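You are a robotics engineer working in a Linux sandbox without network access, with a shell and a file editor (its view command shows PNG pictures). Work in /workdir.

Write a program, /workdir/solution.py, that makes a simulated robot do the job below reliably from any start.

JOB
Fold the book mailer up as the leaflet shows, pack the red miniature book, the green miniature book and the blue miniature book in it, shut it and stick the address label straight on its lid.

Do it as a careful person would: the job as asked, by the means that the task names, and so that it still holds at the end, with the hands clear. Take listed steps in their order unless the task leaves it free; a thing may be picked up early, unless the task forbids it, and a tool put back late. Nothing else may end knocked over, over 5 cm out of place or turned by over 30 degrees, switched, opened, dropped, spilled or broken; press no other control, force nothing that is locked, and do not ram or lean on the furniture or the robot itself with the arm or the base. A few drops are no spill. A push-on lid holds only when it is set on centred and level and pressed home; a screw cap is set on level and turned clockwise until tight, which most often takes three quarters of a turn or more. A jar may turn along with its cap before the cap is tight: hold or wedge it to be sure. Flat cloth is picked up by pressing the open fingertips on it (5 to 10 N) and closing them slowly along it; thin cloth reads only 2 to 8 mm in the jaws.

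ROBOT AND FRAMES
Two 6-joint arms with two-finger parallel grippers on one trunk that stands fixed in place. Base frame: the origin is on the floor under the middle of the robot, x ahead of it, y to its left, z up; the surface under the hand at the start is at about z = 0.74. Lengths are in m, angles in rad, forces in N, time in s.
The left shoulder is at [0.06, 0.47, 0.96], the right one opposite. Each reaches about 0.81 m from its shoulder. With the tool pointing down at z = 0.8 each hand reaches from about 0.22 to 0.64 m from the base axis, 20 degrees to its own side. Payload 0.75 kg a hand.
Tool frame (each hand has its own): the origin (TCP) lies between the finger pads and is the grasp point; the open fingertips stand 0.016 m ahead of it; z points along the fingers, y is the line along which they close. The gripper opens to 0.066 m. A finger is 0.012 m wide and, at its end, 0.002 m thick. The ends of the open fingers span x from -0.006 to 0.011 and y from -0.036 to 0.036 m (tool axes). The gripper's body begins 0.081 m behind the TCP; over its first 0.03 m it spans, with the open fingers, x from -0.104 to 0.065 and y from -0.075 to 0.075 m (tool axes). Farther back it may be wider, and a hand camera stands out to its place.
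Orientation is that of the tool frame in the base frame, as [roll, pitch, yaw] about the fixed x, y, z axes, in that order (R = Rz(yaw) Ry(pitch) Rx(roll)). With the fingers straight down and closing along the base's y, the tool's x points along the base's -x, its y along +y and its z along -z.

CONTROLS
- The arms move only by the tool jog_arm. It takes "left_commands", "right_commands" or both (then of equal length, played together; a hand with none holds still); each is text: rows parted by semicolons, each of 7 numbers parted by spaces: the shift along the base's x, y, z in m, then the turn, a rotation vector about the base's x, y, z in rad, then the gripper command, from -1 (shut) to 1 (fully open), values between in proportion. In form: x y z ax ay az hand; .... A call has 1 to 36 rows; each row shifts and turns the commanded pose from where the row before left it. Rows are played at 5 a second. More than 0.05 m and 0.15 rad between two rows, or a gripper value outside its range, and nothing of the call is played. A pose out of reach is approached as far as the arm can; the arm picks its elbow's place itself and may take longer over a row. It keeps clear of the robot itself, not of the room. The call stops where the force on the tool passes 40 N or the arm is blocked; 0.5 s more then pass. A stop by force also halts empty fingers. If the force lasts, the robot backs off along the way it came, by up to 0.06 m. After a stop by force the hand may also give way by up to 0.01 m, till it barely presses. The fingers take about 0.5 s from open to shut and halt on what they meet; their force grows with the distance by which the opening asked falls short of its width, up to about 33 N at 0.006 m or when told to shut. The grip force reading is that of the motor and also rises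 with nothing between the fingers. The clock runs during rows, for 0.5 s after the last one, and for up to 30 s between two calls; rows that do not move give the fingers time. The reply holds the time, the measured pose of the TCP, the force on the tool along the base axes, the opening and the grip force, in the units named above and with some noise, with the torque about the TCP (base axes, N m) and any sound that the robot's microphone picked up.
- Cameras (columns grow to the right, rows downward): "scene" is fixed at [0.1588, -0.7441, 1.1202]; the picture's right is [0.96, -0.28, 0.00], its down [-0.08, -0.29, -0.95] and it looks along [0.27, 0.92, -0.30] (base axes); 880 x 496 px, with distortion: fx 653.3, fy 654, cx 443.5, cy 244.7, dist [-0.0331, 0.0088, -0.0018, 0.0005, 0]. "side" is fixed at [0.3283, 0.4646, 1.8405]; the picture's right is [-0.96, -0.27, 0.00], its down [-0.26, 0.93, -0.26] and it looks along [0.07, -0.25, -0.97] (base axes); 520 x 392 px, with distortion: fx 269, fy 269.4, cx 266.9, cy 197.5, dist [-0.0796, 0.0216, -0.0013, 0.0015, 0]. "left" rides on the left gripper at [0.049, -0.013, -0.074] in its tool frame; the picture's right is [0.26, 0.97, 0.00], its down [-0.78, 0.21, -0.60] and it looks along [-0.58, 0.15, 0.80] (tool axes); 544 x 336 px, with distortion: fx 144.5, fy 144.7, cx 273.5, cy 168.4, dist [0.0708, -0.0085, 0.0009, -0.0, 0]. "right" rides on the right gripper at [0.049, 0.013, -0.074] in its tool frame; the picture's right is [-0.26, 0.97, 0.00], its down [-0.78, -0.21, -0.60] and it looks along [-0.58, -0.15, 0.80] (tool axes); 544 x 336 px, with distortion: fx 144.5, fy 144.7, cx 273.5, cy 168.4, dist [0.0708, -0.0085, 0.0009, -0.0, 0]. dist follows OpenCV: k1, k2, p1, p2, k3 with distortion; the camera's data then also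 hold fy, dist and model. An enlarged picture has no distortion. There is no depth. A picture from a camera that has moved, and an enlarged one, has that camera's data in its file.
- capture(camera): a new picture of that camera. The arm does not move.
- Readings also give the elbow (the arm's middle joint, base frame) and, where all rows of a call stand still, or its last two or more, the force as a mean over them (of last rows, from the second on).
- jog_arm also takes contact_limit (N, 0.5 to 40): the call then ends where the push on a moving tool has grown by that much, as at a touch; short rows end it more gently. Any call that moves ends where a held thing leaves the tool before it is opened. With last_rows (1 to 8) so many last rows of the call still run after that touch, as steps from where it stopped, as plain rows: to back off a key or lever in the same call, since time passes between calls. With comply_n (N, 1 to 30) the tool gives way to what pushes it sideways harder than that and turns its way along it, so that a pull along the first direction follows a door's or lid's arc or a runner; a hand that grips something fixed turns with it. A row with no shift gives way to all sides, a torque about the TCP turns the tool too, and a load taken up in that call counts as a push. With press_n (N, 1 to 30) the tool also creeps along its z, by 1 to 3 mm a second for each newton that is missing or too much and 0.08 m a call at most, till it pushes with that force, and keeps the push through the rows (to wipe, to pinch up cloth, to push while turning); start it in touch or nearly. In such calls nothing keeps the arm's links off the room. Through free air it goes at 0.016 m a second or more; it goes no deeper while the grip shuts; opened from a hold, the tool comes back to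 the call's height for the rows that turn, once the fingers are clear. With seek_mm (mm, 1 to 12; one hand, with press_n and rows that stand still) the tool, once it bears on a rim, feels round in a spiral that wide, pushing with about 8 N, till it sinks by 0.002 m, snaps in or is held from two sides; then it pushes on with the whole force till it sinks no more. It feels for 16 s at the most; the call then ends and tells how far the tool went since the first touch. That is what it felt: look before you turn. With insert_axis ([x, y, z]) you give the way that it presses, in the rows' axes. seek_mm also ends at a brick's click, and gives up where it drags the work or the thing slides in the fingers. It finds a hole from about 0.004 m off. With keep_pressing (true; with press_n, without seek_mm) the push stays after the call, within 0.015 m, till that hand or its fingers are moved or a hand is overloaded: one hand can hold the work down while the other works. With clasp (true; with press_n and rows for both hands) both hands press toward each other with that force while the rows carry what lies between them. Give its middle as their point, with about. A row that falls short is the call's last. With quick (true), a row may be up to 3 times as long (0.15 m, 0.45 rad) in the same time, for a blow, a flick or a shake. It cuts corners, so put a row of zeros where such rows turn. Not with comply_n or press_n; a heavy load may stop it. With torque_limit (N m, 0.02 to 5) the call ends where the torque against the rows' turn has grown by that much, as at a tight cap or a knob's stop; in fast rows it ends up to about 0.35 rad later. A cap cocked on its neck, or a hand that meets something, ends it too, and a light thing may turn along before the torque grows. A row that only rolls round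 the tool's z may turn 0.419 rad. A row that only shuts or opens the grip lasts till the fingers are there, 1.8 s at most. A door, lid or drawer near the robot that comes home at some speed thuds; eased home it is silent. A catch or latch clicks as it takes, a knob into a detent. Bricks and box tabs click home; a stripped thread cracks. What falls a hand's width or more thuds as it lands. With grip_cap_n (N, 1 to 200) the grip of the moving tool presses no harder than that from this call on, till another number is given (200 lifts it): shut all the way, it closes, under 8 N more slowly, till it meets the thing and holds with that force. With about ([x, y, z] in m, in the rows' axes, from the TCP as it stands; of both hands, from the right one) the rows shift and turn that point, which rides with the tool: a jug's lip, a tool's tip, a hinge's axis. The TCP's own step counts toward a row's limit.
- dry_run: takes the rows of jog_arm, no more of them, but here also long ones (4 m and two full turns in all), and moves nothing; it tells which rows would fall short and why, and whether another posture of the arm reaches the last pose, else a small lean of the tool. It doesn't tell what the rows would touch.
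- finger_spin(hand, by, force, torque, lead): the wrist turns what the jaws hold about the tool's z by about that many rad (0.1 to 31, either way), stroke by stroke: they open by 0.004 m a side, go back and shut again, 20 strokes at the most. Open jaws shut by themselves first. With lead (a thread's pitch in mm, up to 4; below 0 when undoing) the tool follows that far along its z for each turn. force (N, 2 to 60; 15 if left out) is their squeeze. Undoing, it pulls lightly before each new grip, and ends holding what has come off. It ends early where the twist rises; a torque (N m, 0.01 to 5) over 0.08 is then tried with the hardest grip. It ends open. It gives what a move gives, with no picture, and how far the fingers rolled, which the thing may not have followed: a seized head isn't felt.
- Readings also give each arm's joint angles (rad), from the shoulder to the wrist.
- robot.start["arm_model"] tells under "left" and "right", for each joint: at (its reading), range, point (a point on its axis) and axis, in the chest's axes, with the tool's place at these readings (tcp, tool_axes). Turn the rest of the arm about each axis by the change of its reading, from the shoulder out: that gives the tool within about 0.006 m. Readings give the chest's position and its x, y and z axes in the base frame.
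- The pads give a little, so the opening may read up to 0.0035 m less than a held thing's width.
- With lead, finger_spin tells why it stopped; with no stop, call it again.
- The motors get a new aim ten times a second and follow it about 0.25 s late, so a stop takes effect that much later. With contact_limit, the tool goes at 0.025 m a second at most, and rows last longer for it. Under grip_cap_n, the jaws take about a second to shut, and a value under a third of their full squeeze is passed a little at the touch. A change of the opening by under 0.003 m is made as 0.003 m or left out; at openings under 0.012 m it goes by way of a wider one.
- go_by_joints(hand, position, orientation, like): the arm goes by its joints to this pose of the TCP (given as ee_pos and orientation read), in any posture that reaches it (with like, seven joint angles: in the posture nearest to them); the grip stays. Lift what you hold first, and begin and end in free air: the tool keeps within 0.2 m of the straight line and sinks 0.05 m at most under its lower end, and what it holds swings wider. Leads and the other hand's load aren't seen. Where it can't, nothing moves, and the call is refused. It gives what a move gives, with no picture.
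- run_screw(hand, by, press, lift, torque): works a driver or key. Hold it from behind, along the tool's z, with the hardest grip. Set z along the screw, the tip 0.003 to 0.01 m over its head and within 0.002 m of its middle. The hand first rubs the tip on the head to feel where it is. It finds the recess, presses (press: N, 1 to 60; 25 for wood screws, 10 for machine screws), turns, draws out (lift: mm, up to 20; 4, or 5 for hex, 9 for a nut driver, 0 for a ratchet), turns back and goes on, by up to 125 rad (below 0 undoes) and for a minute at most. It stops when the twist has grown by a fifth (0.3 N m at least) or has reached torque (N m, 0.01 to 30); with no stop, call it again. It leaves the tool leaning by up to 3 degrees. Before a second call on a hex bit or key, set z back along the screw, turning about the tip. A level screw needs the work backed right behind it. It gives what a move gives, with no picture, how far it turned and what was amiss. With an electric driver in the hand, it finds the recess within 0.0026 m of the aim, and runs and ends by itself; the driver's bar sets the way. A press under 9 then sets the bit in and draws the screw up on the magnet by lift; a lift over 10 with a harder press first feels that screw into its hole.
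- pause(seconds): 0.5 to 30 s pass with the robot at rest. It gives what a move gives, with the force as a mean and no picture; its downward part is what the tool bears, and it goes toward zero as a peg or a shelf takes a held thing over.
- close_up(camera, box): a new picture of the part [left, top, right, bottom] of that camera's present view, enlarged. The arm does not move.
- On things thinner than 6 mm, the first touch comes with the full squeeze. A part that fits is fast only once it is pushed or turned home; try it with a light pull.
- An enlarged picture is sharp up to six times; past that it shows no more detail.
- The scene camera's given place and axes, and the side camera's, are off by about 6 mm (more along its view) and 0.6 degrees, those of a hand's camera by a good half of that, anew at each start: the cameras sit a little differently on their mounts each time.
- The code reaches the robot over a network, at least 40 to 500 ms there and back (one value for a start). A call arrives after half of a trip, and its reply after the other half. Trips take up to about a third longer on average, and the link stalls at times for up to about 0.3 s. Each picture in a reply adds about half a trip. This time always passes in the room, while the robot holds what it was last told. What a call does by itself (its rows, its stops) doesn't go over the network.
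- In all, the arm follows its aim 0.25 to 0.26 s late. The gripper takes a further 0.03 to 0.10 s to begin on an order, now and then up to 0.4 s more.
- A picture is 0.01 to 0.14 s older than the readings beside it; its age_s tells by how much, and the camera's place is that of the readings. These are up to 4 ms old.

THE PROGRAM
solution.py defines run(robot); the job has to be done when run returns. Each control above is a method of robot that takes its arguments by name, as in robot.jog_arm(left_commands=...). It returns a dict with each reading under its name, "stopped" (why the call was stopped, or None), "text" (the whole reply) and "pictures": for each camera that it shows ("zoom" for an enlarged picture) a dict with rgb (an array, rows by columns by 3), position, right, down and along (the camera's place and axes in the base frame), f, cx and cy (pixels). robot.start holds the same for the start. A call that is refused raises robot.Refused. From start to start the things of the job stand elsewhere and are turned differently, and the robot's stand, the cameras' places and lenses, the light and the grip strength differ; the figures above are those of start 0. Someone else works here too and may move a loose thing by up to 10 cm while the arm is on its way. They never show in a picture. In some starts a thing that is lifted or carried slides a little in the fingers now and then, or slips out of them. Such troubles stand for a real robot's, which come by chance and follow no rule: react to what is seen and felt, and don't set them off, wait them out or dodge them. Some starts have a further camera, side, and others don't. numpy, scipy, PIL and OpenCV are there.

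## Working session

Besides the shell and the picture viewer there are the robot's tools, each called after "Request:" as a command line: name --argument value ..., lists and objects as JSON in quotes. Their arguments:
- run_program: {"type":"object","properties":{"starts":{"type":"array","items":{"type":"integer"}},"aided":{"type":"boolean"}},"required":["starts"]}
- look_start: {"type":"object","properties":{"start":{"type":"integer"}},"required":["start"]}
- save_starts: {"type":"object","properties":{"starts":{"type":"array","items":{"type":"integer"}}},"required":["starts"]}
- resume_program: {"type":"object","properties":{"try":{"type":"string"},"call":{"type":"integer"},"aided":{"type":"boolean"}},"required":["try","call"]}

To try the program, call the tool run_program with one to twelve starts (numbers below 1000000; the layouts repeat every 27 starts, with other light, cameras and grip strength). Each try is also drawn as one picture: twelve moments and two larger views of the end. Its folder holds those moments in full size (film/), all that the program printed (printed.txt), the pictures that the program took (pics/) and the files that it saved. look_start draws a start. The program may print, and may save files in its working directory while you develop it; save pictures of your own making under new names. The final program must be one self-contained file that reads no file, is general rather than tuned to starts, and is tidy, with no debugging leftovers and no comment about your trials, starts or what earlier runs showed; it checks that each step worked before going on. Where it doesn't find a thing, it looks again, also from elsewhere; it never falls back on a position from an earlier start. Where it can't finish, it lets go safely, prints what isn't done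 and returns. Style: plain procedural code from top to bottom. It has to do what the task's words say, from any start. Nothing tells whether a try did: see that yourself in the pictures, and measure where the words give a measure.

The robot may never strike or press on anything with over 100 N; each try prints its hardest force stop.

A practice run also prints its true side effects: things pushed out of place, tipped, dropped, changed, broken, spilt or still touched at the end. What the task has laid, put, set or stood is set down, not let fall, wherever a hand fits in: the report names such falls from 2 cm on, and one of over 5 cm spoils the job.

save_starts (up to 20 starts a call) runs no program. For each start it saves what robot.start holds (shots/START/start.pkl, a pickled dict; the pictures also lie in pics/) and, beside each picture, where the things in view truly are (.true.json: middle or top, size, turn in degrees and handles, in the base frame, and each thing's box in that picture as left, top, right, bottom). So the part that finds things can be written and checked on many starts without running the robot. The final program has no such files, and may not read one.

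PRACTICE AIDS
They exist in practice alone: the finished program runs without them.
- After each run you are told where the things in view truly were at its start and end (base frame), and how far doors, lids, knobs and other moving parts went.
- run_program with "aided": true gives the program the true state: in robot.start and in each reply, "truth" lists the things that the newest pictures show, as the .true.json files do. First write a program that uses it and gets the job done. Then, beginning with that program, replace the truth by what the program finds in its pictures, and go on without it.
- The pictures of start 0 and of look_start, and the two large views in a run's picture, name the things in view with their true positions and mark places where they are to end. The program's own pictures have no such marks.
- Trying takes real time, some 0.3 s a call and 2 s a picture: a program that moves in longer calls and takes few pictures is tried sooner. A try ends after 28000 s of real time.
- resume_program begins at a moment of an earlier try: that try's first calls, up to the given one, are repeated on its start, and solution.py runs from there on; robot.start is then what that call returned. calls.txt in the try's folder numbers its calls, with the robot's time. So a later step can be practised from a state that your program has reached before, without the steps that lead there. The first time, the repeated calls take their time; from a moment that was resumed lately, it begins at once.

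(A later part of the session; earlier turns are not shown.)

```bash
cd /workdir && cat dev/j_fold.py dev/k_side.py dev/l_pack.py
```

```text
# ---------------------------------------------------------------- the front and back walls

ON_LID, ON_BASE = pointing(140, 20, 20), pointing(130, 22, -40)
AT_EDGE, UNDER = pointing(172, 14, 90), pointing(180, 55, 90)
LOWER = lower_finger(UNDER)
TIPPING, BEHIND_FRONT, ON_FLAP = pointing(188, 28, 85), pointing(94, 39, -90), pointing(180, 8, 170)


def hold(hand, u, v, axes, brace=(0, 0), gap=0):
    """Press the mailer onto the table with the fingertips."""
    move(hand, pose(hand, (u, v, 6), axes, gap), pose(hand, (u, v, 3.5), axes, gap, push=(0, 0, -3)), speed=0.06)
    for force in (18, 13, 8):
        if not play({hand: glide(hand, [pose(hand, (u, v, 3.5), axes, gap, push=(*brace, -force))])}):
            break
    expect({'base': 0})


def at_wing(hand, angle, push=0.0, out=0.0, down=0.0, above=0.0):
    """The pose with a fingertip against the edge of the wing, as that rises."""
    x, r = swung('right wing', angle, (146 + out, 174, above))
    return pose(hand, x, AT_EDGE, 36, LOWER, -push * r[:, 0] - down * UP)


def under_wing(hand, u, height):
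    return pose(hand, (u, 180, height), UNDER, 66, LOWER)


def under_lid(hand, angle):
    x, r = swung('back', angle, (86, 180, 0))
    return pose(hand, x, facing(pointing(180, 55 + 15 * min(1, angle / 45))[:, 2], -LOWER * r[:, 2]), 66, LOWER)


def back_stances(hand):
    holder = OTHER[hand]
    return [(holder, pose(holder, (75, 170, 3), ON_LID)), (holder, pose(holder, (20, -10, 3), ON_BASE))] + [
        (hand, target) for target in (at_wing(hand, 0, out=7), under_wing(hand, 154, 2), under_lid(hand, 5), under_lid(hand, 45),
                                      under_lid(hand, 92), drawn_back(under_lid(hand, 45), 75))]


def lift_wing(hand):
    """Bend the flat wing up a little by friction: a fingertip on the table presses on its edge, then rises with it."""
    holder, wing = OTHER[hand], hand + ' wing'
    go({holder: pose(holder, (75, 170, 20), ON_LID), hand: at_wing(hand, 0, out=9, above=12)}, True)
    confirm()
    move(holder, pose(holder, (75, 170, 15), ON_LID))
    hold(holder, 75, 170, ON_LID, brace=(-3, 0))
    for force in (9, 11, 13):
        locate()
        move(hand, at_wing(hand, 0, out=4, above=3), at_wing(hand, 0, 0, 3, 2), at_wing(hand, 0, 3, 0, 3), at_wing(hand, 0, force, 0, 2), speed=0.02)
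        follow(hand, lambda angle: at_wing(hand, angle, force), 0, 23, LOWER, speed=0.02, stray=np.array([-1 / 7, 0, 0]))
        move(hand, at_wing(hand, 12, 4), at_wing(hand, 8, out=8), at_wing(hand, 0, out=12, above=12), speed=0.03)
        expect({wing: 9})
        locate(wing)
        if fold(wing) > 6.5:
            return unload(holder)
    raise Trouble('the wing does not lift')


def raise_back():
    """Get a finger under the lid by its wing and swing lid and back wall up."""
    hand = bring(back_stances, [hand for hand in HANDS if fold(hand + ' wing') > 6.5] or HANDS)
    holder = OTHER[hand]
    if fold(hand + ' wing') < 6.5:
        lift_wing(hand)
    go({hand: under_wing(hand, 158, 12), holder: pose(holder, (20, -10, 20), ON_BASE)}, True)
    hold(holder, 20, -10, ON_BASE)
    confirm()
    move(hand, under_wing(hand, 151, 4), under_wing(hand, 148, 2), under_wing(hand, 136, 2), speed=0.02)
    move(hand, under_wing(hand, 86, 3))
    move(hand, *[under_lid(hand, angle) for angle in (*np.linspace(5, 92, 12), 75, 60, 45)], speed=0.08)
    expect({'back': 35})
    withdraw(hand, 75)
    unload(holder, rise=40)
    park(*HANDS)
    locate('back', 'base')


def on_back(hand, angle):
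    return pose(hand, swung('back', angle, (65, 92, 4))[0], TIPPING)


def behind_front(hand, v, height):
    return pose(hand, (30, v, height), BEHIND_FRONT, 66, 1)


def under_front(hand, angle):
    return behind_front(hand, *swung('front', angle, (0, -102, 0))[0][1:])


def round_lid(hand, angle, u=78, wider=0):
    """The pose that has the lid between the fingers, from the side."""
    x = swung('back', angle, (u, 145, max(0, u - 92) * 0.12 - wider / 2))[0]
    r = swung('back', min(angle, 142), x)[1]
    return pose(hand, x, facing(pointing(180, np.interp(angle, [90, 140], [54, 38]))[:, 2], r[:, 2]),
                np.interp(angle, [110, 140], [14, 22]) + wider, -1)


def crease_stances(hand):
    holder = OTHER[hand]
    return [(holder, pose(holder, (195, 0, height), ON_FLAP, 60)) for height in (3, 90)] + [
        (hand, round_lid(hand, *x)) for x in [(42, 165, 36), (34,), (90,), (125,), (160,), (76, 165, 26)]]


def front_stances(hand):
    holder = OTHER[hand]
    return crease_stances(holder) + [
        (holder, target) for target in (on_back(holder, 69), on_back(holder, 15), pose(holder, (55, 0, 3), TIPPING))] + [
        (hand, target) for target in (behind_front(hand, -116, 80), behind_front(hand, -92, 4), under_front(hand, 100), under_front(hand, 155))]


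def raise_front():
    """Tip the base up by pressing the back wall down, set it down with a finger under the front wall, and crease that."""
    hand = bring(front_stances, HANDS)
    holder, back = OTHER[hand], fold('back')
    go({holder: on_back(holder, back + 35 - fold('base')), hand: behind_front(hand, -116, 80 + fold('base'))}, True)
    confirm('base')
    if fold('front') < 30:
        if fold('base') < 10:
            move(holder, *[on_back(holder, angle) for angle in np.linspace(back + 5, back - 19, 4)], speed=0.06)
        move(hand, behind_front(hand, -112, 35), behind_front(hand, -100, 10), behind_front(hand, -92, 4), speed=0.08)
        move(holder, on_back(holder, back + 5), speed=0.08)
    else:
        move(hand, behind_front(hand, -122, 30), under_front(hand, 20), speed=0.08)
    move(holder, pose(holder, (55, 12, 50), TIPPING), pose(holder, (55, 0, 30), TIPPING), speed=0.08)
    hold(holder, 55, 0, TIPPING)
    expect({'front': max(15, fold('front'))})
    locate()
    follow(hand, lambda angle: under_front(hand, angle), 30, 100, 1, speed=0.06, within=5)
    move(hand, *[under_front(hand, angle) for angle in (80, 60, 48)], speed=0.08)
    unload(holder, rise=10)
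    hold(holder, 55, 33, TIPPING)
    follow(hand, lambda angle: under_front(hand, angle), 50, 148, 1, speed=0.06)
    move(hand, *[under_front(hand, angle) for angle in (120, 100, 80, 60)], behind_front(hand, -115, 80), speed=0.1)
    expect({'front': 83, 'left front ear': -12, 'right front ear': -12})
    go({hand: pose(hand, (150, -70, 110), pointing(140, 20, 0), 60)})
    locate('front')
    if fold('front') > 65:
        crease_back(holder)
    else:
        unload(holder, rise=90)
        park(*HANDS)


def crease_back(hand=None):
    """Take the lid between the fingers and fold the back wall well past upright; the hand, if named, now holds the base down."""
    holding = hand is not None
    if not holding:
        hand = bring(crease_stances, HANDS)
        park(*HANDS)
    holder = OTHER[hand]
    go({holder: pose(holder, (195, 0, 90), ON_FLAP, 60)})
    hold(holder, 195, 0, ON_FLAP, gap=60)
    if holding:
        unload(hand, rise=90)
    go({hand: pose(hand, (170, 40, 110), pointing(180, 40, 90), 50)})
    go({hand: round_lid(hand, fold('back') + 8, 165, 36)}, True)
    confirm('back')
    back = fold('back')
    move(hand, round_lid(hand, back, 155, 36), round_lid(hand, back, 78, 36), round_lid(hand, back), speed=0.08)
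    follow(hand, lambda angle: round_lid(hand, angle), back, 152, -1, speed=0.08)
    move(hand, *[round_lid(hand, angle) for angle in np.linspace(135, 78, 8)], round_lid(hand, 76, 78, 26), round_lid(hand, 76, 165, 26), speed=0.1)
    expect({'back': 80, 'lid': 5, hand + ' wing': -15, 'left back ear': -13, 'right back ear': -13})
    unload(holder, rise=60)
    park(*HANDS)
    locate('back', 'front', hand + ' wing')


# ---------------------------------------------------------------- the ears and the side walls

OUTER = lower_finger(pointing(180, 30, 90))
INNER = -lower_finger(pointing(180, 10, -90))


def round_flap(hand, way, crease, height, u, out, gap):
    """The pose with one fingertip so far along from a flap's crease and so far out from the mailer's middle."""
    lean = np.interp(u, [-10, 38], [58 + 2 * way, 48])
    return pose(hand, (crease + u, way * out, height), facing(pointing(180, lean)[:, 2], (0, -1, 0)), gap, way)


def flap_path(hand, way, wall, crease, height, length):
    """Poses that come up to an upright flap, sweep it round its crease, pinch it flat on its wall, and let go."""
    def at(u, out, gap, above=0):
        return round_flap(hand, way, crease, height + above, u, out, gap)

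    radius = length - 13
    sweep = [at(4 + radius * np.cos(np.radians(a)), wall - radius * np.sin(np.radians(a)), np.interp(a, [0, 80], [30, 66]))
             for a in range(0, 121, 15)]
    pinch = [at(-14, 25, 36)] + [at(-14, min(49.5, 54 - gap), gap) for gap in (20, 10, 0, 0, 0)]
    release = [at(-12, 52.5 - gap, gap) for gap in (20, 40, length + 9, length + 9)]
    return at(length + 21, wall + 35, 30, 35), [at(length - 9, wall + 33, 30)] + sweep, pinch, release + [drawn_back(release[-1], 85)]


def pinch_flap(hand, path):
    go({hand: path()[0]}, True)
    confirm()
    start, sweep, pinch, release = path()
    move(hand, start, *sweep, speed=0.08)
    move(hand, *pinch, speed=0.06)
    move(hand, *release, speed=0.08)


def path_stances(hand, path):
    start, sweep, pinch, release = path
    return [(hand, target) for target in (start, *sweep[::3], pinch[-1], release[-1])]


def ear_path(hand, wall):
    return flap_path(hand, 1 if wall == 'back' else -1, swung('back', fold(wall), (0, 86, 0))[0][1], 100, 35, 47)


def on_inner(raised, bend, d):
    """Place (u, height) on the outside of the inner wall, d mm from its crease."""
    R, t = panel_frames({'right outer': raised, 'right top': min(bend, 90), 'right inner': max(0, bend - 90)})['right inner']
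    return (R @ [173.1 + d, 0, -2] + t / MM + 1.5 * UP)[[0, 2]]


def under_flap(hand, u, height, lean=30):
    return pose(hand, (u, -28, height), pointing(180, lean, 90), 66, OUTER)


def raise_stances(hand):
    return pinch_stances(OTHER[hand], 52) + [(hand, under_flap(hand, *x)) for x in [
        (248, 90), (248, 5), (216, 5), on_inner(50, 0, 36), (*on_inner(90, 75, 36), 45), (175, 125)]]


def ear_stances(hand):
    return raise_stances(hand) + path_stances(hand, ear_path(hand, 'back')) + path_stances(hand, ear_path(hand, 'front'))


def fold_ear(hand, wall):
    """Fold an ear of the front or back wall in."""
    ear = '%s %s ear' % (hand, wall)
    bring(ear_stances, [hand])
    steady_front(OTHER[hand], 52)
    pinch_flap(hand, lambda: ear_path(hand, wall))
    expect({ear: 100, wall: max(fold(wall), 84)})
    park(hand)
    locate(ear, 'back')


def raise_flap(hand):
    """Lift the mailer to get a finger under a side flap, stand that up and break its upper crease."""
    holder = OTHER[hand]
    bring(raise_stances, [hand])
    steady_front(holder, 52)
    go({hand: under_flap(hand, 248, 90)})
    confirm()
    move(holder, on_front(holder, 52), on_front(holder, 52, 60, v=-48.5), speed=0.06)
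    move(hand, *[under_flap(hand, *x) for x in [(248, 10), (240, 5), (216, 5)]], speed=0.08)
    move(holder, on_front(holder, 52), on_front(holder, 52, force=10), speed=0.06)
    move(hand, *[under_flap(hand, *on_inner(a, 0, np.interp(a, [10, 40], [42, 36]))) for a in range(10, 91, 10)],
         *[under_flap(hand, *on_inner(90, bend, 36), 30 + bend / 5) for bend in (20, 40, 60, 75)], speed=0.08)
    move(hand, *[under_flap(hand, *x) for x in [(*on_inner(90, 40, 40), 33), (140, 112), (175, 125)]], speed=0.1)
    expect({hand + ' outer': 50, hand + ' top': 35})
    park(hand)
    locate(hand + ' outer')


def astride(hand, height, gap, force=0, u=100, lean=0.5):
    """The pose that takes a side wall between the fingers."""
    return pose(hand, (u, -22, height), pointing(180, lean, -90), gap, push=(0, 0, -force))


def behind_flap(hand, u, height, lean, gap):
    return pose(hand, (u, -22, height), pointing(180, lean, -90 + np.interp(u, [70, 190], [0, 15]) * (height > 70)), gap, INNER)


def rolling(hand, bend, d):
    """The pose with one finger on the inner wall as it is rolled down, and the other backing the outer wall."""
    lean = np.interp(bend, [60, 110, 145], [20, 16, -3])
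    u, height = on_inner(90, bend, d)
    return behind_flap(hand, u, height, lean, max(13, (np.interp(bend, [80, 120], [116, 105]) - u) / np.cos(np.radians(lean))))


def round_back(hand, u, v, height, lean, gap):
    return pose(hand, (u, v, height), facing(pointing(180, lean)[:, 2], (0, -1, 0)), gap)


def way_to_back(hand):
    v = swung('back', fold('back'), (0, 100, 0))[0][1]
    return [round_back(hand, *x, 56) for x in [(154, v + 5, 76, 38), (112, v + 3, 62, 47), (86, v, 40, 58)]]


def wall_closed(hand):
    return fold(hand + ' outer') > 80 and fold(hand + ' top') + fold(hand + ' inner') > 160


def roll_stances(hand):
    holder = OTHER[hand]
    steadying = [] if wall_closed(holder) else way_to_back(holder)
    return pinch_stances(holder, 52) + [(holder, target) for target in steadying] + [(hand, target) for target in (
        behind_flap(hand, 185, 140, 8, 10), behind_flap(hand, 185, 88, 8, 10), rolling(hand, 60, 20), rolling(hand, 158, 46),
        astride(hand, 6, 0), astride(hand, 17, 0, lean=-3), astride(hand, 118, 26))]


def steady_back(hand):
    """Pinch the back wall upright, reaching in over its ear; returns the way out."""
    way_in, v = way_to_back(hand), swung('back', fold('back'), (0, 100, 0))[0][1]
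    go({hand: pose(hand, (170, 0, 120), pointing(180, 30, 0), 56)})
    go({hand: way_in[0]}, True)
    move(hand, *way_in[1:], speed=0.08)
    move(hand, *[round_back(hand, 86, np.interp(gap, [20, 50], [48, v]), 40, 58, gap) for gap in (35, 20, 8, 0, 0, 0)])
    expect({'back': 90})
    return [round_back(hand, 86, 51.5, 40, 58, 56)] * 3 + way_in[1::-1]


def squeeze_wall(hand):
    """Squeeze the side wall shut low down; rolling the hand meanwhile lifts the tab along the floor to its slot."""
    for _ in range(4):
        middle = 104.5 - jaws(hand) / 2
        limit_grip(hand, 8)
        move(hand, *[astride(hand, 17, 0, 6, middle, -3)] * 3, astride(hand, 17, 0, 0, middle, -3))
        middle = 104.5 - jaws(hand) / 2
        limit_grip(hand, FULL_GRIP)
        move(hand, *[astride(hand, 17 + 2 * f, 0, 0, middle + f * (100 - middle), -3 + 10 * f) for f in (0.2, 0.4, 0.6, 0.8, 1, 1, 1)])
        print('   squeezed %.1f' % jaws(hand))  # DEV
        if jaws(hand) < 11:
            break
    move(hand, *[astride(hand, 19, 0)] * 3)


def roll_flap(hand):
    """Roll the inner wall down over the ears, stroke its tab into the slot and press the wall home from above."""
    holder = OTHER[hand]
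    first = not wall_closed(holder)
    bring(roll_stances, [hand])
    steady_front(holder, 52)
    go({hand: behind_flap(hand, 185, 140, 8, 10)})
    confirm()
    move(hand, behind_flap(hand, 185, 88, 8, 10), behind_flap(hand, 140, 88, 10, 20), rolling(hand, 35, 20), speed=0.08)
    move(hand, *[rolling(hand, *x) for x in [(60, 20), (85, 26), (108, 36), (125, 44), (140, 48), (150, 48), (158, 46)]], speed=0.04)
    expect({hand + ' ' + name: 90 for name in ('outer', 'top', 'inner', 'back ear', 'front ear')})
    squeeze_wall(hand)
    if first:
        let_go(holder)
    limit_grip(hand, 8)
    if first:
        way_out = steady_back(holder)
    move(hand, astride(hand, 19, 0, 6), astride(hand, 6, 0, 10), speed=0.02)
    limit_grip(hand, FULL_GRIP)
    move(hand, *[astride(hand, 12, 26)] * 3, astride(hand, 78, 26), speed=0.1)
    move(hand, *[astride(hand, 78, 1, u=98.5)] * 2, astride(hand, 68, 1, u=98.5), astride(hand, 65, 1, 18, 98.5), speed=0.06)
    unload(hand, rise=40)
    if first:
        move(holder, *way_out, speed=0.08)
    expect({'back': 90, 'lid': 0})
    park(*HANDS)
    locate(hand + ' outer', 'back', 'front')


# ---------------------------------------------------------------- packing the books

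PACKING_LEAN = 18
SLOTS = {'red': 58, 'green': -58, 'blue': 0}
BOOK_VIEWS = [(0.36, 0.44, 8), (0.48, 0.46, 20), (0.30, 0.56, 0), (0.42, 0.28, 20)]


def comfortable(hand, p, R):
    """Whether a tool pose lies well within the arm's reach."""
    try:
        q = posture(hand, p, R)
    except Trouble:
        return False
    return np.linalg.norm(p - 0.2 * R[:, 2] - S['model'][hand]['point'][1]) < 0.585 and q[4] > 0.2 and abs(q[5]) < 2.98


def book_top(place):
    """The height of a book's top, by what it lies on."""
    if to_thing(np.r_[place[:2], TABLE], dict(place=S['box'], size=np.array([0.19, 0.1, 0.01]))) < 0:
        return TABLE + 2 * HALF + BOOK[2] * MM
    on_board = 'board' not in S['things'] or to_thing(np.r_[place[:2], TABLE], S['things']['board']) < 0
    return TABLE + BOARD_HEIGHT * on_board + BOOK[2] * MM


def note_book(colour, place):
    S['things'][colour] = dict(place=place, size=np.r_[BOOK[:2] * MM, book_top(place) - TABLE])


def see_book(pics, colour, middle, reach):
    """Look for a book in pictures and note where it lies; False if it is not seen."""
    place = middle
    for within in (reach, 0.02):
        place = find_rectangle(pics, colour, BOOK[:2], book_top(place), place[:2], within)
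        if place is None:
            return False
    note_book(colour, place)
    return True


def find_books(wanted):
    """Look over the table, from several places if need be, till the wanted books are found."""
    pics = []
    for hand, (x, y, lean) in [('left', view) for view in BOOK_VIEWS] + [('right', (0.36, -0.1, 15)), ('left', (0.3, 0.12, 0))]:
        if hand == 'right' or y < 0.2:
            park(OTHER[hand])
        go({hand: (np.array([x, y, 1.0]), pointing(0, lean), OPEN)})
        pics.append(look(hand))
        if len(pics) > 1:
            wanted = [colour for colour in wanted if not see_book(pics, colour, np.array([0.48, 0.25]), np.array([0.32, 0.5]))]
        if not wanted:
            return
    raise Trouble('the %s book was not found' % wanted[0])


def note_board():
    """The board that the books lie on in a row."""
    middles = np.array([S['things'][colour]['place'][:2] for colour in COLOURS])
    along = np.linalg.svd(middles - middles.mean(0))[2][0]
    S['things']['board'] = dict(place=np.r_[middles.mean(0), np.arctan2(along[1], along[0])], size=np.array([0.32, 0.12, BOARD_HEIGHT]))


def book_grip(top, yaw):
    """A hand and its tool's axes across a book, as near as the arm allows to those that it is packed with."""
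    ways = [(abs(lean - PACKING_LEAN) + 1.2 * abs(skew) + 2 * abs(tilt), end, lean, skew, tilt) for end in (90, -90)
            for lean in (18, 24, 12, 6, 0) for skew in (0, 5, -5, 10, -10) for tilt in (0, 5, -5)]
    for hand in HANDS:
        for _, end, lean, skew, tilt in sorted(ways):
            azimuth = np.degrees(yaw) + end + skew
            R = turn(about_z(np.radians(azimuth))[:, 0] * np.radians(tilt)) @ pointing(azimuth, lean, 180)
            if all(comfortable(hand, top + height * MM * UP - R @ TIP, R) for height in (-10, 60)):
                return hand, R
    raise Trouble('a book is out of reach')


def take_book(colour, depth):
    """Pick a book up across its width, with the fingertips so many mm below its top; returns the hand."""
    def at(height, gap=OPEN):
        return top + height * MM * UP - R @ TIP, R, gap, FREE

    for _ in range(4):
        place = S['things'][colour]['place']
        top = np.r_[place[:2], book_top(place)]
        hand, R = book_grip(top, place[2])
        go({hand: at(60)})
        if not see_book([look(hand)], colour, place, 0.13):
            find_books([colour])
        elif np.linalg.norm(S['things'][colour]['place'][:2] - place[:2]) < 15 * MM:
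            break
    place = S['things'].pop(colour)['place']
    top = np.r_[place[:2], book_top(place)]
    hand, R = book_grip(top, place[2])
    move(hand, at(8), speed=0.1)
    settle([hand])
    move(hand, at(-depth), speed=0.04)
    settle([hand], tries=1)
    limit_grip(hand, 14)
    move(hand, *[at(-depth, 0)] * 5, at(15, 0), speed=0.05)
    move(hand, at(45, 0), speed=0.15)
    print('   grip %s %.1f' % (colour, jaws(hand)))  # DEV
    if not 45 < jaws(hand) < 59:
        raise Trouble('the %s book is not in the hand' % colour)
    S['load'][hand] = np.array([[*(R.T @ (about_z(place[2]) @ [x, y, depth - 8]) + TIP / MM), 13] for x in (-17, 17) for y in (-29, 0, 29)]) * MM
    return hand


def in_mailer(hand, u, height, gap, force=0):
    """A pose in the open mailer; u counts to the right for either hand."""
    return pose(hand, (u * SIDE[hand], 4, height), pointing(90, PACKING_LEAN, 180), gap, push=(0, 0, -force))


def pack_stances(hand):
    return [(hand, in_mailer(hand, u, height, 54)) for u in (-32, 32) for height in (10, 100)]


def lay_book(hand, u, depth):
    """Set the held book down on the mailer's floor and let go of it."""
    rest = 3 + BOOK[2] - depth
    go({hand: in_mailer(hand, u, 100, 0)})
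    if locate() > 3 * MM:
        go({hand: in_mailer(hand, u, 100, 0)})
    if jaws(hand) < 45:
        raise Trouble('the book has slipped out')
    move(hand, in_mailer(hand, u, rest + 24, 0), speed=0.08)
    settle([hand])
    move(hand, in_mailer(hand, u, rest, 0), in_mailer(hand, u, rest, 0, 3), speed=0.04)
    S['load'][hand] = NO_LOAD
    move(hand, *[in_mailer(hand, u, rest + 1, 61)] * 3, in_mailer(hand, u, 32, 61), speed=0.06)
    limit_grip(hand, FULL_GRIP)


def push_book(hand, start, end):
    """Push a book along the mailer's floor with the shut fingers."""
    side = np.sign(end)
    behind = -side * (BOOK[0] / 2 + 6)
    move(hand, *[in_mailer(hand, start + behind * 1.3, 32, 0)] * 3, in_mailer(hand, start + behind * 1.3, 10, 0), speed=0.08)
    settle([hand], tries=1)
    follow(hand, lambda u: in_mailer(hand, side * u + behind, 10, 0), abs(start) - 8, abs(end), speed=0.04)
    move(hand, in_mailer(hand, end + behind * 1.3, 30, 0), speed=0.08)


def in_box_frame(place):
    """A place (x, y, turn) as u, v in mm and a turn in degrees from square, on the mailer."""
    o, B = box_frame()
    u, v, _ = (np.r_[place[:2], 0] - o) @ B / MM
    return u, v, (np.degrees(place[2] - S['box'][2]) + 90) % 180 - 90


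def pack_book(colour):
    """Lay a book in its place on the mailer's floor: the first two at the ends, the last between them."""
    slot = SLOTS[colour]
    depth = 10 if slot else 7
    if colour not in S['things']:
        find_books([colour])
    bring(pack_stances, ['left'])
    park('right')
    if 'left' in S['pinch']:
        let_go('left')
    hand = take_book(colour, depth)
    lay_book(hand, slot * 28 / 58, depth)
    if slot:
        push_book(hand, slot * 28 / 58, slot)
    move(hand, in_mailer(hand, 0, 60, 0), in_mailer(hand, 0, 110, 66), speed=0.15)
    locate()
    if not see_book([look(hand)], colour, S['box'], 0.1):
        raise Trouble('the %s book is not in the mailer' % colour)
    print('   packed', colour, np.round(in_box_frame(S['things'].pop(colour)['place']), 1))  # DEV
    S['packed'].append(colour)
```

```bash
cd /workdir && cat dev/m_shut.py dev/n_label.py dev/y_run.py dev/z_dev.py exp/full.py build.py lib.py
```

```text
# ---------------------------------------------------------------- shutting the mailer


def on_top(name, lid, tuck, u, beyond, off=0.0):
    """A point (u, v, height) on the outside of the lid or the tuck, so many mm beyond the crease between them."""
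    R, t = panel_frames({'back': 90, 'lid': lid, 'tuck': tuck})[name]
    return R @ [u, 214.3 + beyond, -2 - off] + t / MM + 1.5 * UP


def wing_path(hand):
    return flap_path(hand, 1, on_top('lid', fold('lid'), 0, 0, -50)[1], 92, 114, 54)


def wing_stances(hand):
    return pinch_stances(OTHER[hand], -20) + path_stances(hand, wing_path(hand))


def fold_wing(hand):
    """Fold a wing of the lid right over, so that it stays in."""
    bring(wing_stances, [hand], -20)
    steady_front(OTHER[hand], -20)
    pinch_flap(hand, lambda: wing_path(hand))
    expect({hand + ' wing': 102})
    park(hand, OTHER[hand])
    locate(hand + ' wing', 'lid')


def round_wing(hand, d, gap):
    return pose(hand, on_top('lid', fold('lid'), 0, 92, -42, -d), pointing(100, 42, 180), gap)


def set_wing(hand):
    """Take the wing loosely between the fingers, so that it stands square to the lid."""
    go({hand: round_wing(hand, 85, 44)}, True)
    confirm()
    move(hand, round_wing(hand, 85, 44), round_wing(hand, 40, 44), speed=0.06)
    settle([hand])
    move(hand, *[round_wing(hand, 40, gap) for gap in (20, 5, 5, 5, 5, 20, 30, 30)], round_wing(hand, 85, 30), speed=0.08)
    expect({hand + ' wing': 90})


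def on_wall(hand, height, force=0):
    return pose(hand, (100.5, -5, height), pointing(180, 43, 90), push=(0, 0, -force))


def press_wall(hand):
    """Hold the mailer down by the top of a side wall, clear of the lid."""
    go({hand: on_wall(hand, 95)}, True)
    move(hand, on_wall(hand, 70), speed=0.06)
    settle([hand])
    move(hand, on_wall(hand, 66, 3), on_wall(hand, 66, 16), speed=0.04)


def round_tuck(hand, lid, tuck, gap=0, d=27):
    r = turn([np.radians(lid + tuck), 0, 0])
    along = r @ pointing(180, np.interp(lid + tuck, [0, 40], [16, 5]))[:, 2]
    return pose(hand, on_top('tuck', lid, tuck, 25, d, -2), facing(along, r @ (0, -1, 0)), gap)


def crease_tuck(hand):
    """Take the tuck between the fingers from above and turn it over toward the robot."""
    go({hand: round_tuck(hand, fold('lid'), fold('tuck'), 36, 80)}, True)
    confirm()
    lid, tuck = fold('lid'), fold('tuck')
    move(hand, round_tuck(hand, lid, tuck, 36, 80), *[round_tuck(hand, lid, tuck, gap) for gap in (36, 15, 0, 0, 0)], speed=0.08)
    move(hand, *[round_tuck(hand, lid + f * (-12 - lid), tuck + f * (106 - tuck)) for f in np.linspace(0.1, 1, 10)], speed=0.08)
    move(hand, *[round_tuck(hand, *x) for x in [(-8, 90), (-4, 70), (0, 53, 8), (0, 53, 30), (0, 53, 30), (0, 53, 30, 80)]], speed=0.08)
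    expect({'lid': 0, 'tuck': 53})
    park(hand)
    locate('tuck', 'lid')
    if fold('tuck') < 38:
        raise Trouble('the tuck has not folded')


def over_lid(hand, lid, gap, back, lean=0.0, force=0, off=0):
    """The pose with the far finger on the lid, so far back from the tuck's crease."""
    along = turn([np.radians(lean), 0, 0]) @ pointing(180, 14 - 0.4 * lean)[:, 2]
    return pose(hand, on_top('lid', lid, 0, 20, -back, off), facing(along, (0, -1, 0)), gap, -1, (0, 0, -force))


def lid_pinched(hand, lid, tuck=122):
    """The pose that pinches lid and tuck together at their crease, so that the tuck points in behind the front wall."""
    lean = np.interp(lid, [27, 70], [0, 26])
    slope = np.radians(lid - lean)
    corner = np.radians(180 - tuck) - slope
    d = np.interp(lid, [10, 50], [30, 22])
    back = d * np.cos(corner) / np.cos(slope)
    return over_lid(hand, lid, back * np.sin(slope) + d * np.sin(corner) + 3, back, lean)


def shut_lid(hand):
    """Lead the tuck in behind the front wall and press the lid home."""
    go({hand: over_lid(hand, fold('lid'), 44, -48, off=4)}, True)
    confirm('lid')
    lid = fold('lid')
    move(hand, over_lid(hand, lid, 44, -48, off=4), over_lid(hand, lid, 44, 3, off=3), over_lid(hand, lid + 2, 44, 20), speed=0.04)
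    move(hand, over_lid(hand, lid + 6, 36, 22), *[lid_pinched(hand, lid + 10)] * 2, speed=0.03)
    if lid < 30:
        follow(hand, lambda angle: lid_pinched(hand, angle), lid + 10, 45, -1, within=4)
    follow(hand, lambda angle: lid_pinched(hand, angle), max(45, lid + 10), 75, -1, within=2)
    move(hand, *[over_lid(hand, 76, 44, 33, 26, 2)] * 4)
    move(hand, *[over_lid(hand, *x) for x in [(77, 54, 32, 12, 2), (78, 66, 30, 6, 2), (90, 66, 28, 6, 3), (90, 66, 28, 6, 14)]], speed=0.04)
    expect({'lid': 90, 'tuck': 90})
    unload(hand, rise=50)


def lid_stances(hand):
    holder = OTHER[hand]
    return label_stances('right') + [(each, round_wing(each, d, 44)) for each in HANDS for d in (40, 85)] + [
        (holder, on_wall(holder, 66)), (holder, on_wall(holder, 95))] + [(hand, target) for target in (
            round_tuck(hand, 0, 0, 36, 80), round_tuck(hand, -6, 53), round_tuck(hand, -12, 106), round_tuck(hand, 0, 53, 30, 80),
            over_lid(hand, 0, 44, -48), lid_pinched(hand, 45), lid_pinched(hand, 80), over_lid(hand, 90, 66, 28, 6))]


def close_lid():
    """Square the wings, fold the tuck and shut the lid, while one hand holds the mailer down."""
    hand = bring(lid_stances, HANDS)
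    holder = OTHER[hand]
    park(*HANDS)
    upright = fold('lid') < 25
    if upright:
        set_wing(holder)
    press_wall(holder)
    if fold('tuck') < 38:
        crease_tuck(hand)
    if upright:
        set_wing(hand)
    shut_lid(hand)
    unload(holder, rise=50)
    park(*HANDS)
    locate('lid', 'tuck')


# ---------------------------------------------------------------- the label

LABEL_VIEWS = [(0.32, -0.30, 5), (0.26, -0.24, 0), (0.38, -0.38, 10), (0.42, -0.22, 15)]
LABEL_CORNER = np.array([21.0, -34.0])
LABEL_AT = 8


def see_label(pic, middle, reach):
    """Look for the label on its feeder and note where they are; False if it is not seen."""
    place = find_rectangle([pic], 'white', LABEL, TABLE + FEEDER_HEIGHT, middle, reach)
    if place is not None:
        body = place + np.r_[about_z(place[2])[:2, 1] * 43 * MM, 0]
        S['things'].update(label=dict(place=place, size=np.r_[LABEL * MM, FEEDER_HEIGHT]),
                           feeder=dict(place=body, size=np.array([0.12, 0.118, FEEDER_HEIGHT])))
    return place is not None


def find_label():
    for x, y, lean in LABEL_VIEWS:
        go({'right': (np.array([x, y, 1.0]), pointing(0, lean), OPEN)})
        if see_label(look('right'), (0.36, -0.33), 0.2):
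            return
    raise Trouble('the label was not found')


def label_grip(place):
    """The fingertips' place on the label's free corner, the tool's axes, and its heading relative to the label."""
    corner = np.r_[place[:2], TABLE + FEEDER_HEIGHT] + about_z(place[2]) @ np.r_[LABEL_CORNER, 0] * MM
    ways = [(abs(heading - 176) + abs(pitch - 12), heading, pitch) for heading in range(151, 192, 5) for pitch in range(6, 37, 3)]
    for _, heading, pitch in sorted(ways):
        R = pointing(np.degrees(place[2]) + heading, 90 - pitch, 90)
        if all(comfortable('right', corner - R @ TIP + shift, R) for shift in (0 * UP, -45 * MM * R[:, 2], 60 * MM * UP)):
            return corner, R, heading
    raise Trouble('the label is out of reach')


def take_label():
    """Peel the label off its feeder by the free corner; returns the tool's heading relative to it."""
    def at(back=0, up=0, gap=24):
        return corner - back * MM * R[:, 2] + up * MM * UP - R @ TIP, R, gap * MM, FREE

    place = S['things']['label']['place']
    go({'right': (np.r_[place[:2] - [0.02, 0], TABLE + 0.16], pointing(0, 0), OPEN)})
    if not see_label(look('right'), place[:2], 0.13):
        find_label()
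    corner, R, heading = label_grip(S['things']['label']['place'])
    print('   label grip', heading, R[2, 2].round(2))  # DEV
    go({'right': at(45)}, True)
    snap('right')  # DEV
    move('right', at(), speed=0.04)
    settle(['right'])
    move('right', at(gap=8), *[at(gap=0)] * 3, at(0, 30, 0), speed=0.03)
    move('right', at(0, 60, 0), speed=0.08)
    snap('right')  # DEV
    del S['things']['label']
    return heading


def with_label(heading, height, gap=0, out=0):
    """The right hand's pose that holds the label over its place on the lid, or so far out to the side."""
    axes = pointing(heading, 76, 90)
    return pose('right', (LABEL_AT + LABEL_CORNER[0] - 3 + out, LABEL_CORNER[1] + 1, height), axes, gap, lower_finger(axes))


def on_label(u, v, height, force=0):
    return pose('left', (-u, v, height), pointing(150, 28, 60), push=(0, 0, -force))


def dab(v, height, gap, force=0):
    return pose('left', (-LABEL_AT - 3, v, height), pointing(90, 14, 180), gap, push=(0, 0, -force))


def label_stances(hand):
    return [(hand, with_label(176, *x)) for x in [(125,), (84,), (84, 12, 45)]] + [('left', target) for target in (
        on_label(-40, 30, 120), on_label(3, 32, 65), dab(35, 90, 40), dab(-33, 64, 40))]


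def stick_label():
    """Lay the label on the lid, far end first, and press it on all over."""
    bring(label_stances, ['right'])
    park('left')
    heading = take_label()
    S['load']['right'] = np.array([[-40, 0, 35, 45]]) * MM
    go({'right': with_label(heading, 125)})
    S['load']['right'] = NO_LOAD
    go({'left': on_label(-40, 30, 120)})
    locate()
    move('right', with_label(heading, 105))
    settle(['right'])
    snap('left', 'right')  # DEV
    move('right', with_label(heading, 84), speed=0.02)
    move('left', on_label(3, 32, 80), on_label(3, 32, 66), on_label(3, 32, 65, 8), speed=0.05)
    move('right', *[with_label(heading, 84, 12)] * 3, with_label(heading, 84, 12, 40), speed=0.02)
    unload('left', rise=40)
    park('right')
    go({'left': dab(35, 90, 40)}, True)
    snap('left')  # DEV
    for gap in (38, 0):
        move('left', *[dab(v, height, gap, force) for v in np.linspace(35, -33, 6)
                       for height, force in [(72, 0), (64, 0), (64, 10), (64, 10), (64, 0), (72, 0)]], dab(-33, 90, gap), speed=0.06)
    go({'left': dab(0, 130, 66)})
    snap('left')  # DEV
    S['labelled'] = True
    park(*HANDS)


# ---------------------------------------------------------------- the job


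def next_step():
    """What is to be done next, by how the mailer was last seen: a name, a function and its arguments."""
    if not any(wall_closed(hand) for hand in HANDS):
        if fold('back') < 22:
            return 'raise the back wall', raise_back
        if fold('front') < 65:
            return 'raise the front wall', raise_front
        if fold('back') < 65:
            return 'crease the back wall', crease_back
    for hand in HANDS:
        if wall_closed(hand):
            continue
        if fold(hand + ' outer') > 25:
            return 'roll the %s wall in' % hand, roll_flap, hand
        for wall in ('back', 'front'):
            if fold('%s %s ear' % (hand, wall)) < 78:
                return 'fold the %s %s ear in' % (hand, wall), fold_ear, hand, wall
        return 'raise the %s wall' % hand, raise_flap, hand
    for colour in COLOURS:
        if colour not in S['packed']:
            return 'pack the %s book' % colour, pack_book, colour
    for hand in HANDS:
        if fold(hand + ' wing') < 70:
            return 'fold the %s wing in' % hand, fold_wing, hand
    if fold('lid') < 84:
        return 'shut the lid', close_lid
    if not S['labelled']:
        return 'stick the label on', stick_label
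    return None


def back_off(hand):
    """From wherever a hand is: open it a little if it pinches, draw it back, and wait beside the mailer."""
    S['pinch'].pop(hand, None)
    S['load'][hand] = NO_LOAD
    pinching = jaws(hand) > 1.2 and S['grip'][hand] < (jaws(hand) + 2) * MM
    gap = min(jaws(hand) + 22, OPEN / MM) if pinching else S['grip'][hand] / MM
    for action in (lambda: limit_grip(hand, FULL_GRIP), lambda: let_go(hand, gap, 0), lambda: withdraw(hand, 60), lambda: park(hand)):
        try:
            action()
        except (Trouble, S['robot'].Refused) as trouble:
            print('the %s hand, backing off: %s' % (hand, trouble))


def stand_back():
    """Take both hands off the work and look at it afresh."""
    for hand in sorted(HANDS, key=lambda hand: hand in S['pinch']):
        if np.linalg.norm(parked(hand)[0] - aimed(hand)[0]) > 25 * MM:
            back_off(hand)


def start_job(robot):
    start_arms(robot)
    start_cameras(robot.start)
    S.update(things={}, folds={}, packed=[], labelled=False)
    survey()
    S['nearest'] = S['box'][0] - 0.05
    find_label()
    find_books(COLOURS)
    note_board()


def work():
    """Do step after step, each a few times if need be, till the job is done."""
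    tries = {}
    while next_step():
        name, step, *arguments = next_step()
        tries[name] = tries.get(name, 0) + 1
        if tries[name] > TRIES:
            raise Trouble('could not ' + name)
        announce(name, tries[name])  # DEV
        try:
            step(*arguments)
        except (Trouble, S['robot'].Refused) as trouble:
            print('trying to %s: %s' % (name, trouble))
            stand_back()
            locate('base', 'back', 'front')


TRIES = 3

import pickle, base64, time, zlib
np.set_printoptions(precision=1, suppress=True, linewidth=200)
NCALL = [0]; MOCK = False; CHEAT = True; STOP = None; LOG = []; CLICKS = []
class Counted:
    def __init__(self, robot): self.r = robot; self.start = robot.start; self.Refused = robot.Refused
    def __getattr__(self, name):
        f = getattr(self.r, name)
        def call(**kw):
            NCALL[0] += 1
            out = f(**kw)
            if out.get('truth') is not None and name in ('capture', 'close_up'): S['truth'] = S.get('truth', []) + out['truth']
            t = [l[:120] for l in out['text'].split('\n') if l and not re.match(r'(clock|left_|right_|chest|stops so far|stopped|\w+ joints allow)', l)]
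            if t and name not in ('capture', 'close_up'): print('   TEXT', NCALL[0], t)
            return out
        return call
def slim(S): return {k: ({n: {a: (b if a != 'rgb' else np.broadcast_to(np.uint8(0), b.shape).shape) for a, b in l.items() if a not in ('card', 'redness', 'light')} for n, l in v.items()} if k == 'lens' else v)
                     for k, v in S.items() if k not in ('robot', 'sights', 'reply', 'truth')}
def unslim():
    for l in S['lens'].values(): l['rgb'] = np.zeros(l['rgb'], 'u1')
def checkpoint(name):
    d = slim(S); d['ncall'] = NCALL[0]
    pickle.dump(d, open('ck_%s.pkl' % name, 'wb'))
def begin(robot):
    robot = Counted(robot)
    if STATE:
        S.update(pickle.loads(zlib.decompress(base64.b64decode(STATE)))); S['robot'] = robot; NCALL[0] = S['ncall']; unslim()
        S['reply'] = robot.start
        if 'left_finger_gap' not in robot.start: S['reply'] = {h + '_finger_gap': S['grip'][h] for h in HANDS}; S['reply']['clock'] = 0
    return robot
def announce(name, n):
    print('>> %s%s [%d, %ds]' % (name, '' if n == 1 else ' #%d' % n, NCALL[0], S['reply'].get('clock', 0)), where())
    if not MOCK: checkpoint('%03d' % NCALL[0])
    if STOP and STOP(name, n): raise SystemExit
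def where(): return '%d,%d,%d %s' % (*(S['box'] * [1000, 1000, 57.296]).round(), short({k: v for k, v in S['folds'].items() if not (k.split()[0] in HANDS and wall_closed(k.split()[0]) and 'wing' not in k)}))
def short(f): return ' '.join('%s=%.0f' % ('tilt' if k == 'base' else ''.join(w[0] for w in k.split()).upper(), v) for k, v in sorted(f.items()) if abs(v) > 2.5)
LOCAL = {'front': (0, -82.9), 'back': (0, 83.1), 'lid': (0, 164.5), 'base': (0, 0), 'tuck': (0, 242)}
for _n, _s in SIDE.items(): LOCAL.update({_n + ' outer': (135 * _s, 0), _n + ' top': (169.8 * _s, 0), _n + ' inner': (203.9 * _s, 0), _n + ' wing': (115.4 * _s, 164.3), _n + ' front ear': (122.5 * _s, -81.6), _n + ' back ear': (122.5 * _s, 81.6)})
def pname(t): return t['name'][12:].replace(' wall top', ' top').replace(' wall', '').replace('lid wing', 'wing').replace(' flap', '') or 'base'
def mapped(c):
    a, b = S['gauge']; return box_frame(a)[0] + about_z(a[2] - b[2]) @ (np.array(c) - box_frame(b)[0])
def true_state():
    T = list({t['name']: t for t in S.get('truth', []) if t['name'].startswith('book mailer') and 'centre' in t and pname(t) in LOCAL}.values())
    f = dict(S['folds']); f.update({pname(t): t['now'] for t in T if 'now' in t})
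    if len(T) < 3: print('   (no truth)'); return S['box'], f
    seen = [pname(t) for t in T]
    free = ['base'] + [k for k in PANELS if k != 'base' and (abs(f.get(k, 0) - 93) < 0.05 or k not in seen and any(PANELS[n]['parent'] == k for n in seen))]
    def res(x):
        F = panel_frames({**f, **dict(zip(free, x[3:]))}); o, B = box_frame(x[:3])
        return np.r_[np.concatenate([o + B @ (F[pname(t)][0] @ np.r_[LOCAL[pname(t)], 0] * MM + F[pname(t)][1]) - mapped(t['centre']) for t in T]), [(a - f.get(k, 0)) * 1e-5 for k, a in zip(free, x[3:])]]
    r = least_squares(res, np.r_[S['box'], [f.get(k, 0) for k in free]]); f.update(zip(free, r.x[3:]))
    if abs(f['base']) < 1: f['base'] = 0
    if np.abs(r.fun).max() > .004: print('   misfit %.0f' % (np.abs(r.fun).max() * 1000))
    return r.x[:3], f
def set_gauge():
    S['gauge'] = (S['box'], S['box']); S['truth'] = []; look('side'); S['gauge'] = (S['box'].copy(), true_state()[0])
def packed_pic(pic): return {k: (cv2.imencode('.png', v)[1] if k == 'rgb' else v) for k, v in pic.items() if k not in ('card', 'redness', 'light')}
def log(kind, pics, **more):
    import traceback
    with open('log.pkl', 'ab') as f:
        pickle.dump(dict(kind=kind, call=NCALL[0], pics=[packed_pic(p) for p in pics], box=S['box'], folds=dict(S['folds']), load=dict(S['load']), things=dict(S['things']),
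                         caller='/'.join(x.name for x in traceback.extract_stack() if x.name not in ('log', 'estimate', 'locate', 'run', 'work', '<module>', 'snap') and 'solution' in x.filename),
                         others=[t for t in S.get('truth', []) if 'mailer' not in t['name']], **more), f)
def snap(*cams):
    if MOCK: return
    S['truth'] = []; pics = [look(c) for c in cams]; log('snap', pics)
    for t in {t['name']: t for t in S['truth'] if t['name'] == 'address label'}.values():
        o, B = own_side('right'); print('    label', B.T @ (mapped(t['centre']) - o) * 1000, round(t['yaw'] - np.degrees(S['gauge'][1][2] - S['gauge'][0][2] + S['box'][2]), 1), t['tilt'])
_look = look; _locate = locate; _find_rectangle = find_rectangle
def locate(*loose):
    if MOCK: return 0
    S['truth'] = []
    return _locate(*loose)
def find_rectangle(pics, colour, size, z, middle, reach):
    place = _find_rectangle(pics, colour, size, z, middle, reach)
    if np.max(reach) > 0.03: log('find', pics, colour=colour, z=z, middle=middle, reach=reach, result=place)
    return place
def estimate(pics, loose):
    if len({t['name'] for t in S['truth'] if t['name'].startswith('book mailer') and 'centre' in t}) < 9 or len(loose) > 1: look('side')
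    true = true_state(); log('locate', pics, loose=loose, true=true)
    return true
def run(robot):
    robot = begin(robot)
    try:
        if not STATE:
            start_job(robot); set_gauge(); checkpoint('cal')
        work()
        print('DONE', where())
    except Trouble as trouble:
        print('not done:', trouble, where())
    except SystemExit: pass
    print('cpu %.0f' % time.process_time())
import sys,glob,base64,zlib,re
# build.py exp.py [checkpoint.pkl]
parts=[open(f).read() for f in sorted(glob.glob('dev/[a-y]_*.py'))]
st=''
if len(sys.argv)>2:
    import pickle
    st=base64.b64encode(zlib.compress(open(sys.argv[2],'rb').read())).decode(); print('resume call',pickle.load(open(sys.argv[2],'rb'))['ncall'])
src=''.join(parts)+open('dev/z_dev.py').read()+'\nSTATE=%r\n'%st+open(sys.argv[1]).read()
compile(src,'solution.py','exec'); open('solution.py','w').write(src)
import glob
for _f in sorted(glob.glob('/workdir/dev/[a-y]_*.py')): exec(compile(open(_f).read(),_f,'exec'))
import pickle
np.set_printoptions(precision=1,suppress=True,linewidth=200)
exec(open('/workdir/geo.py').read())
```

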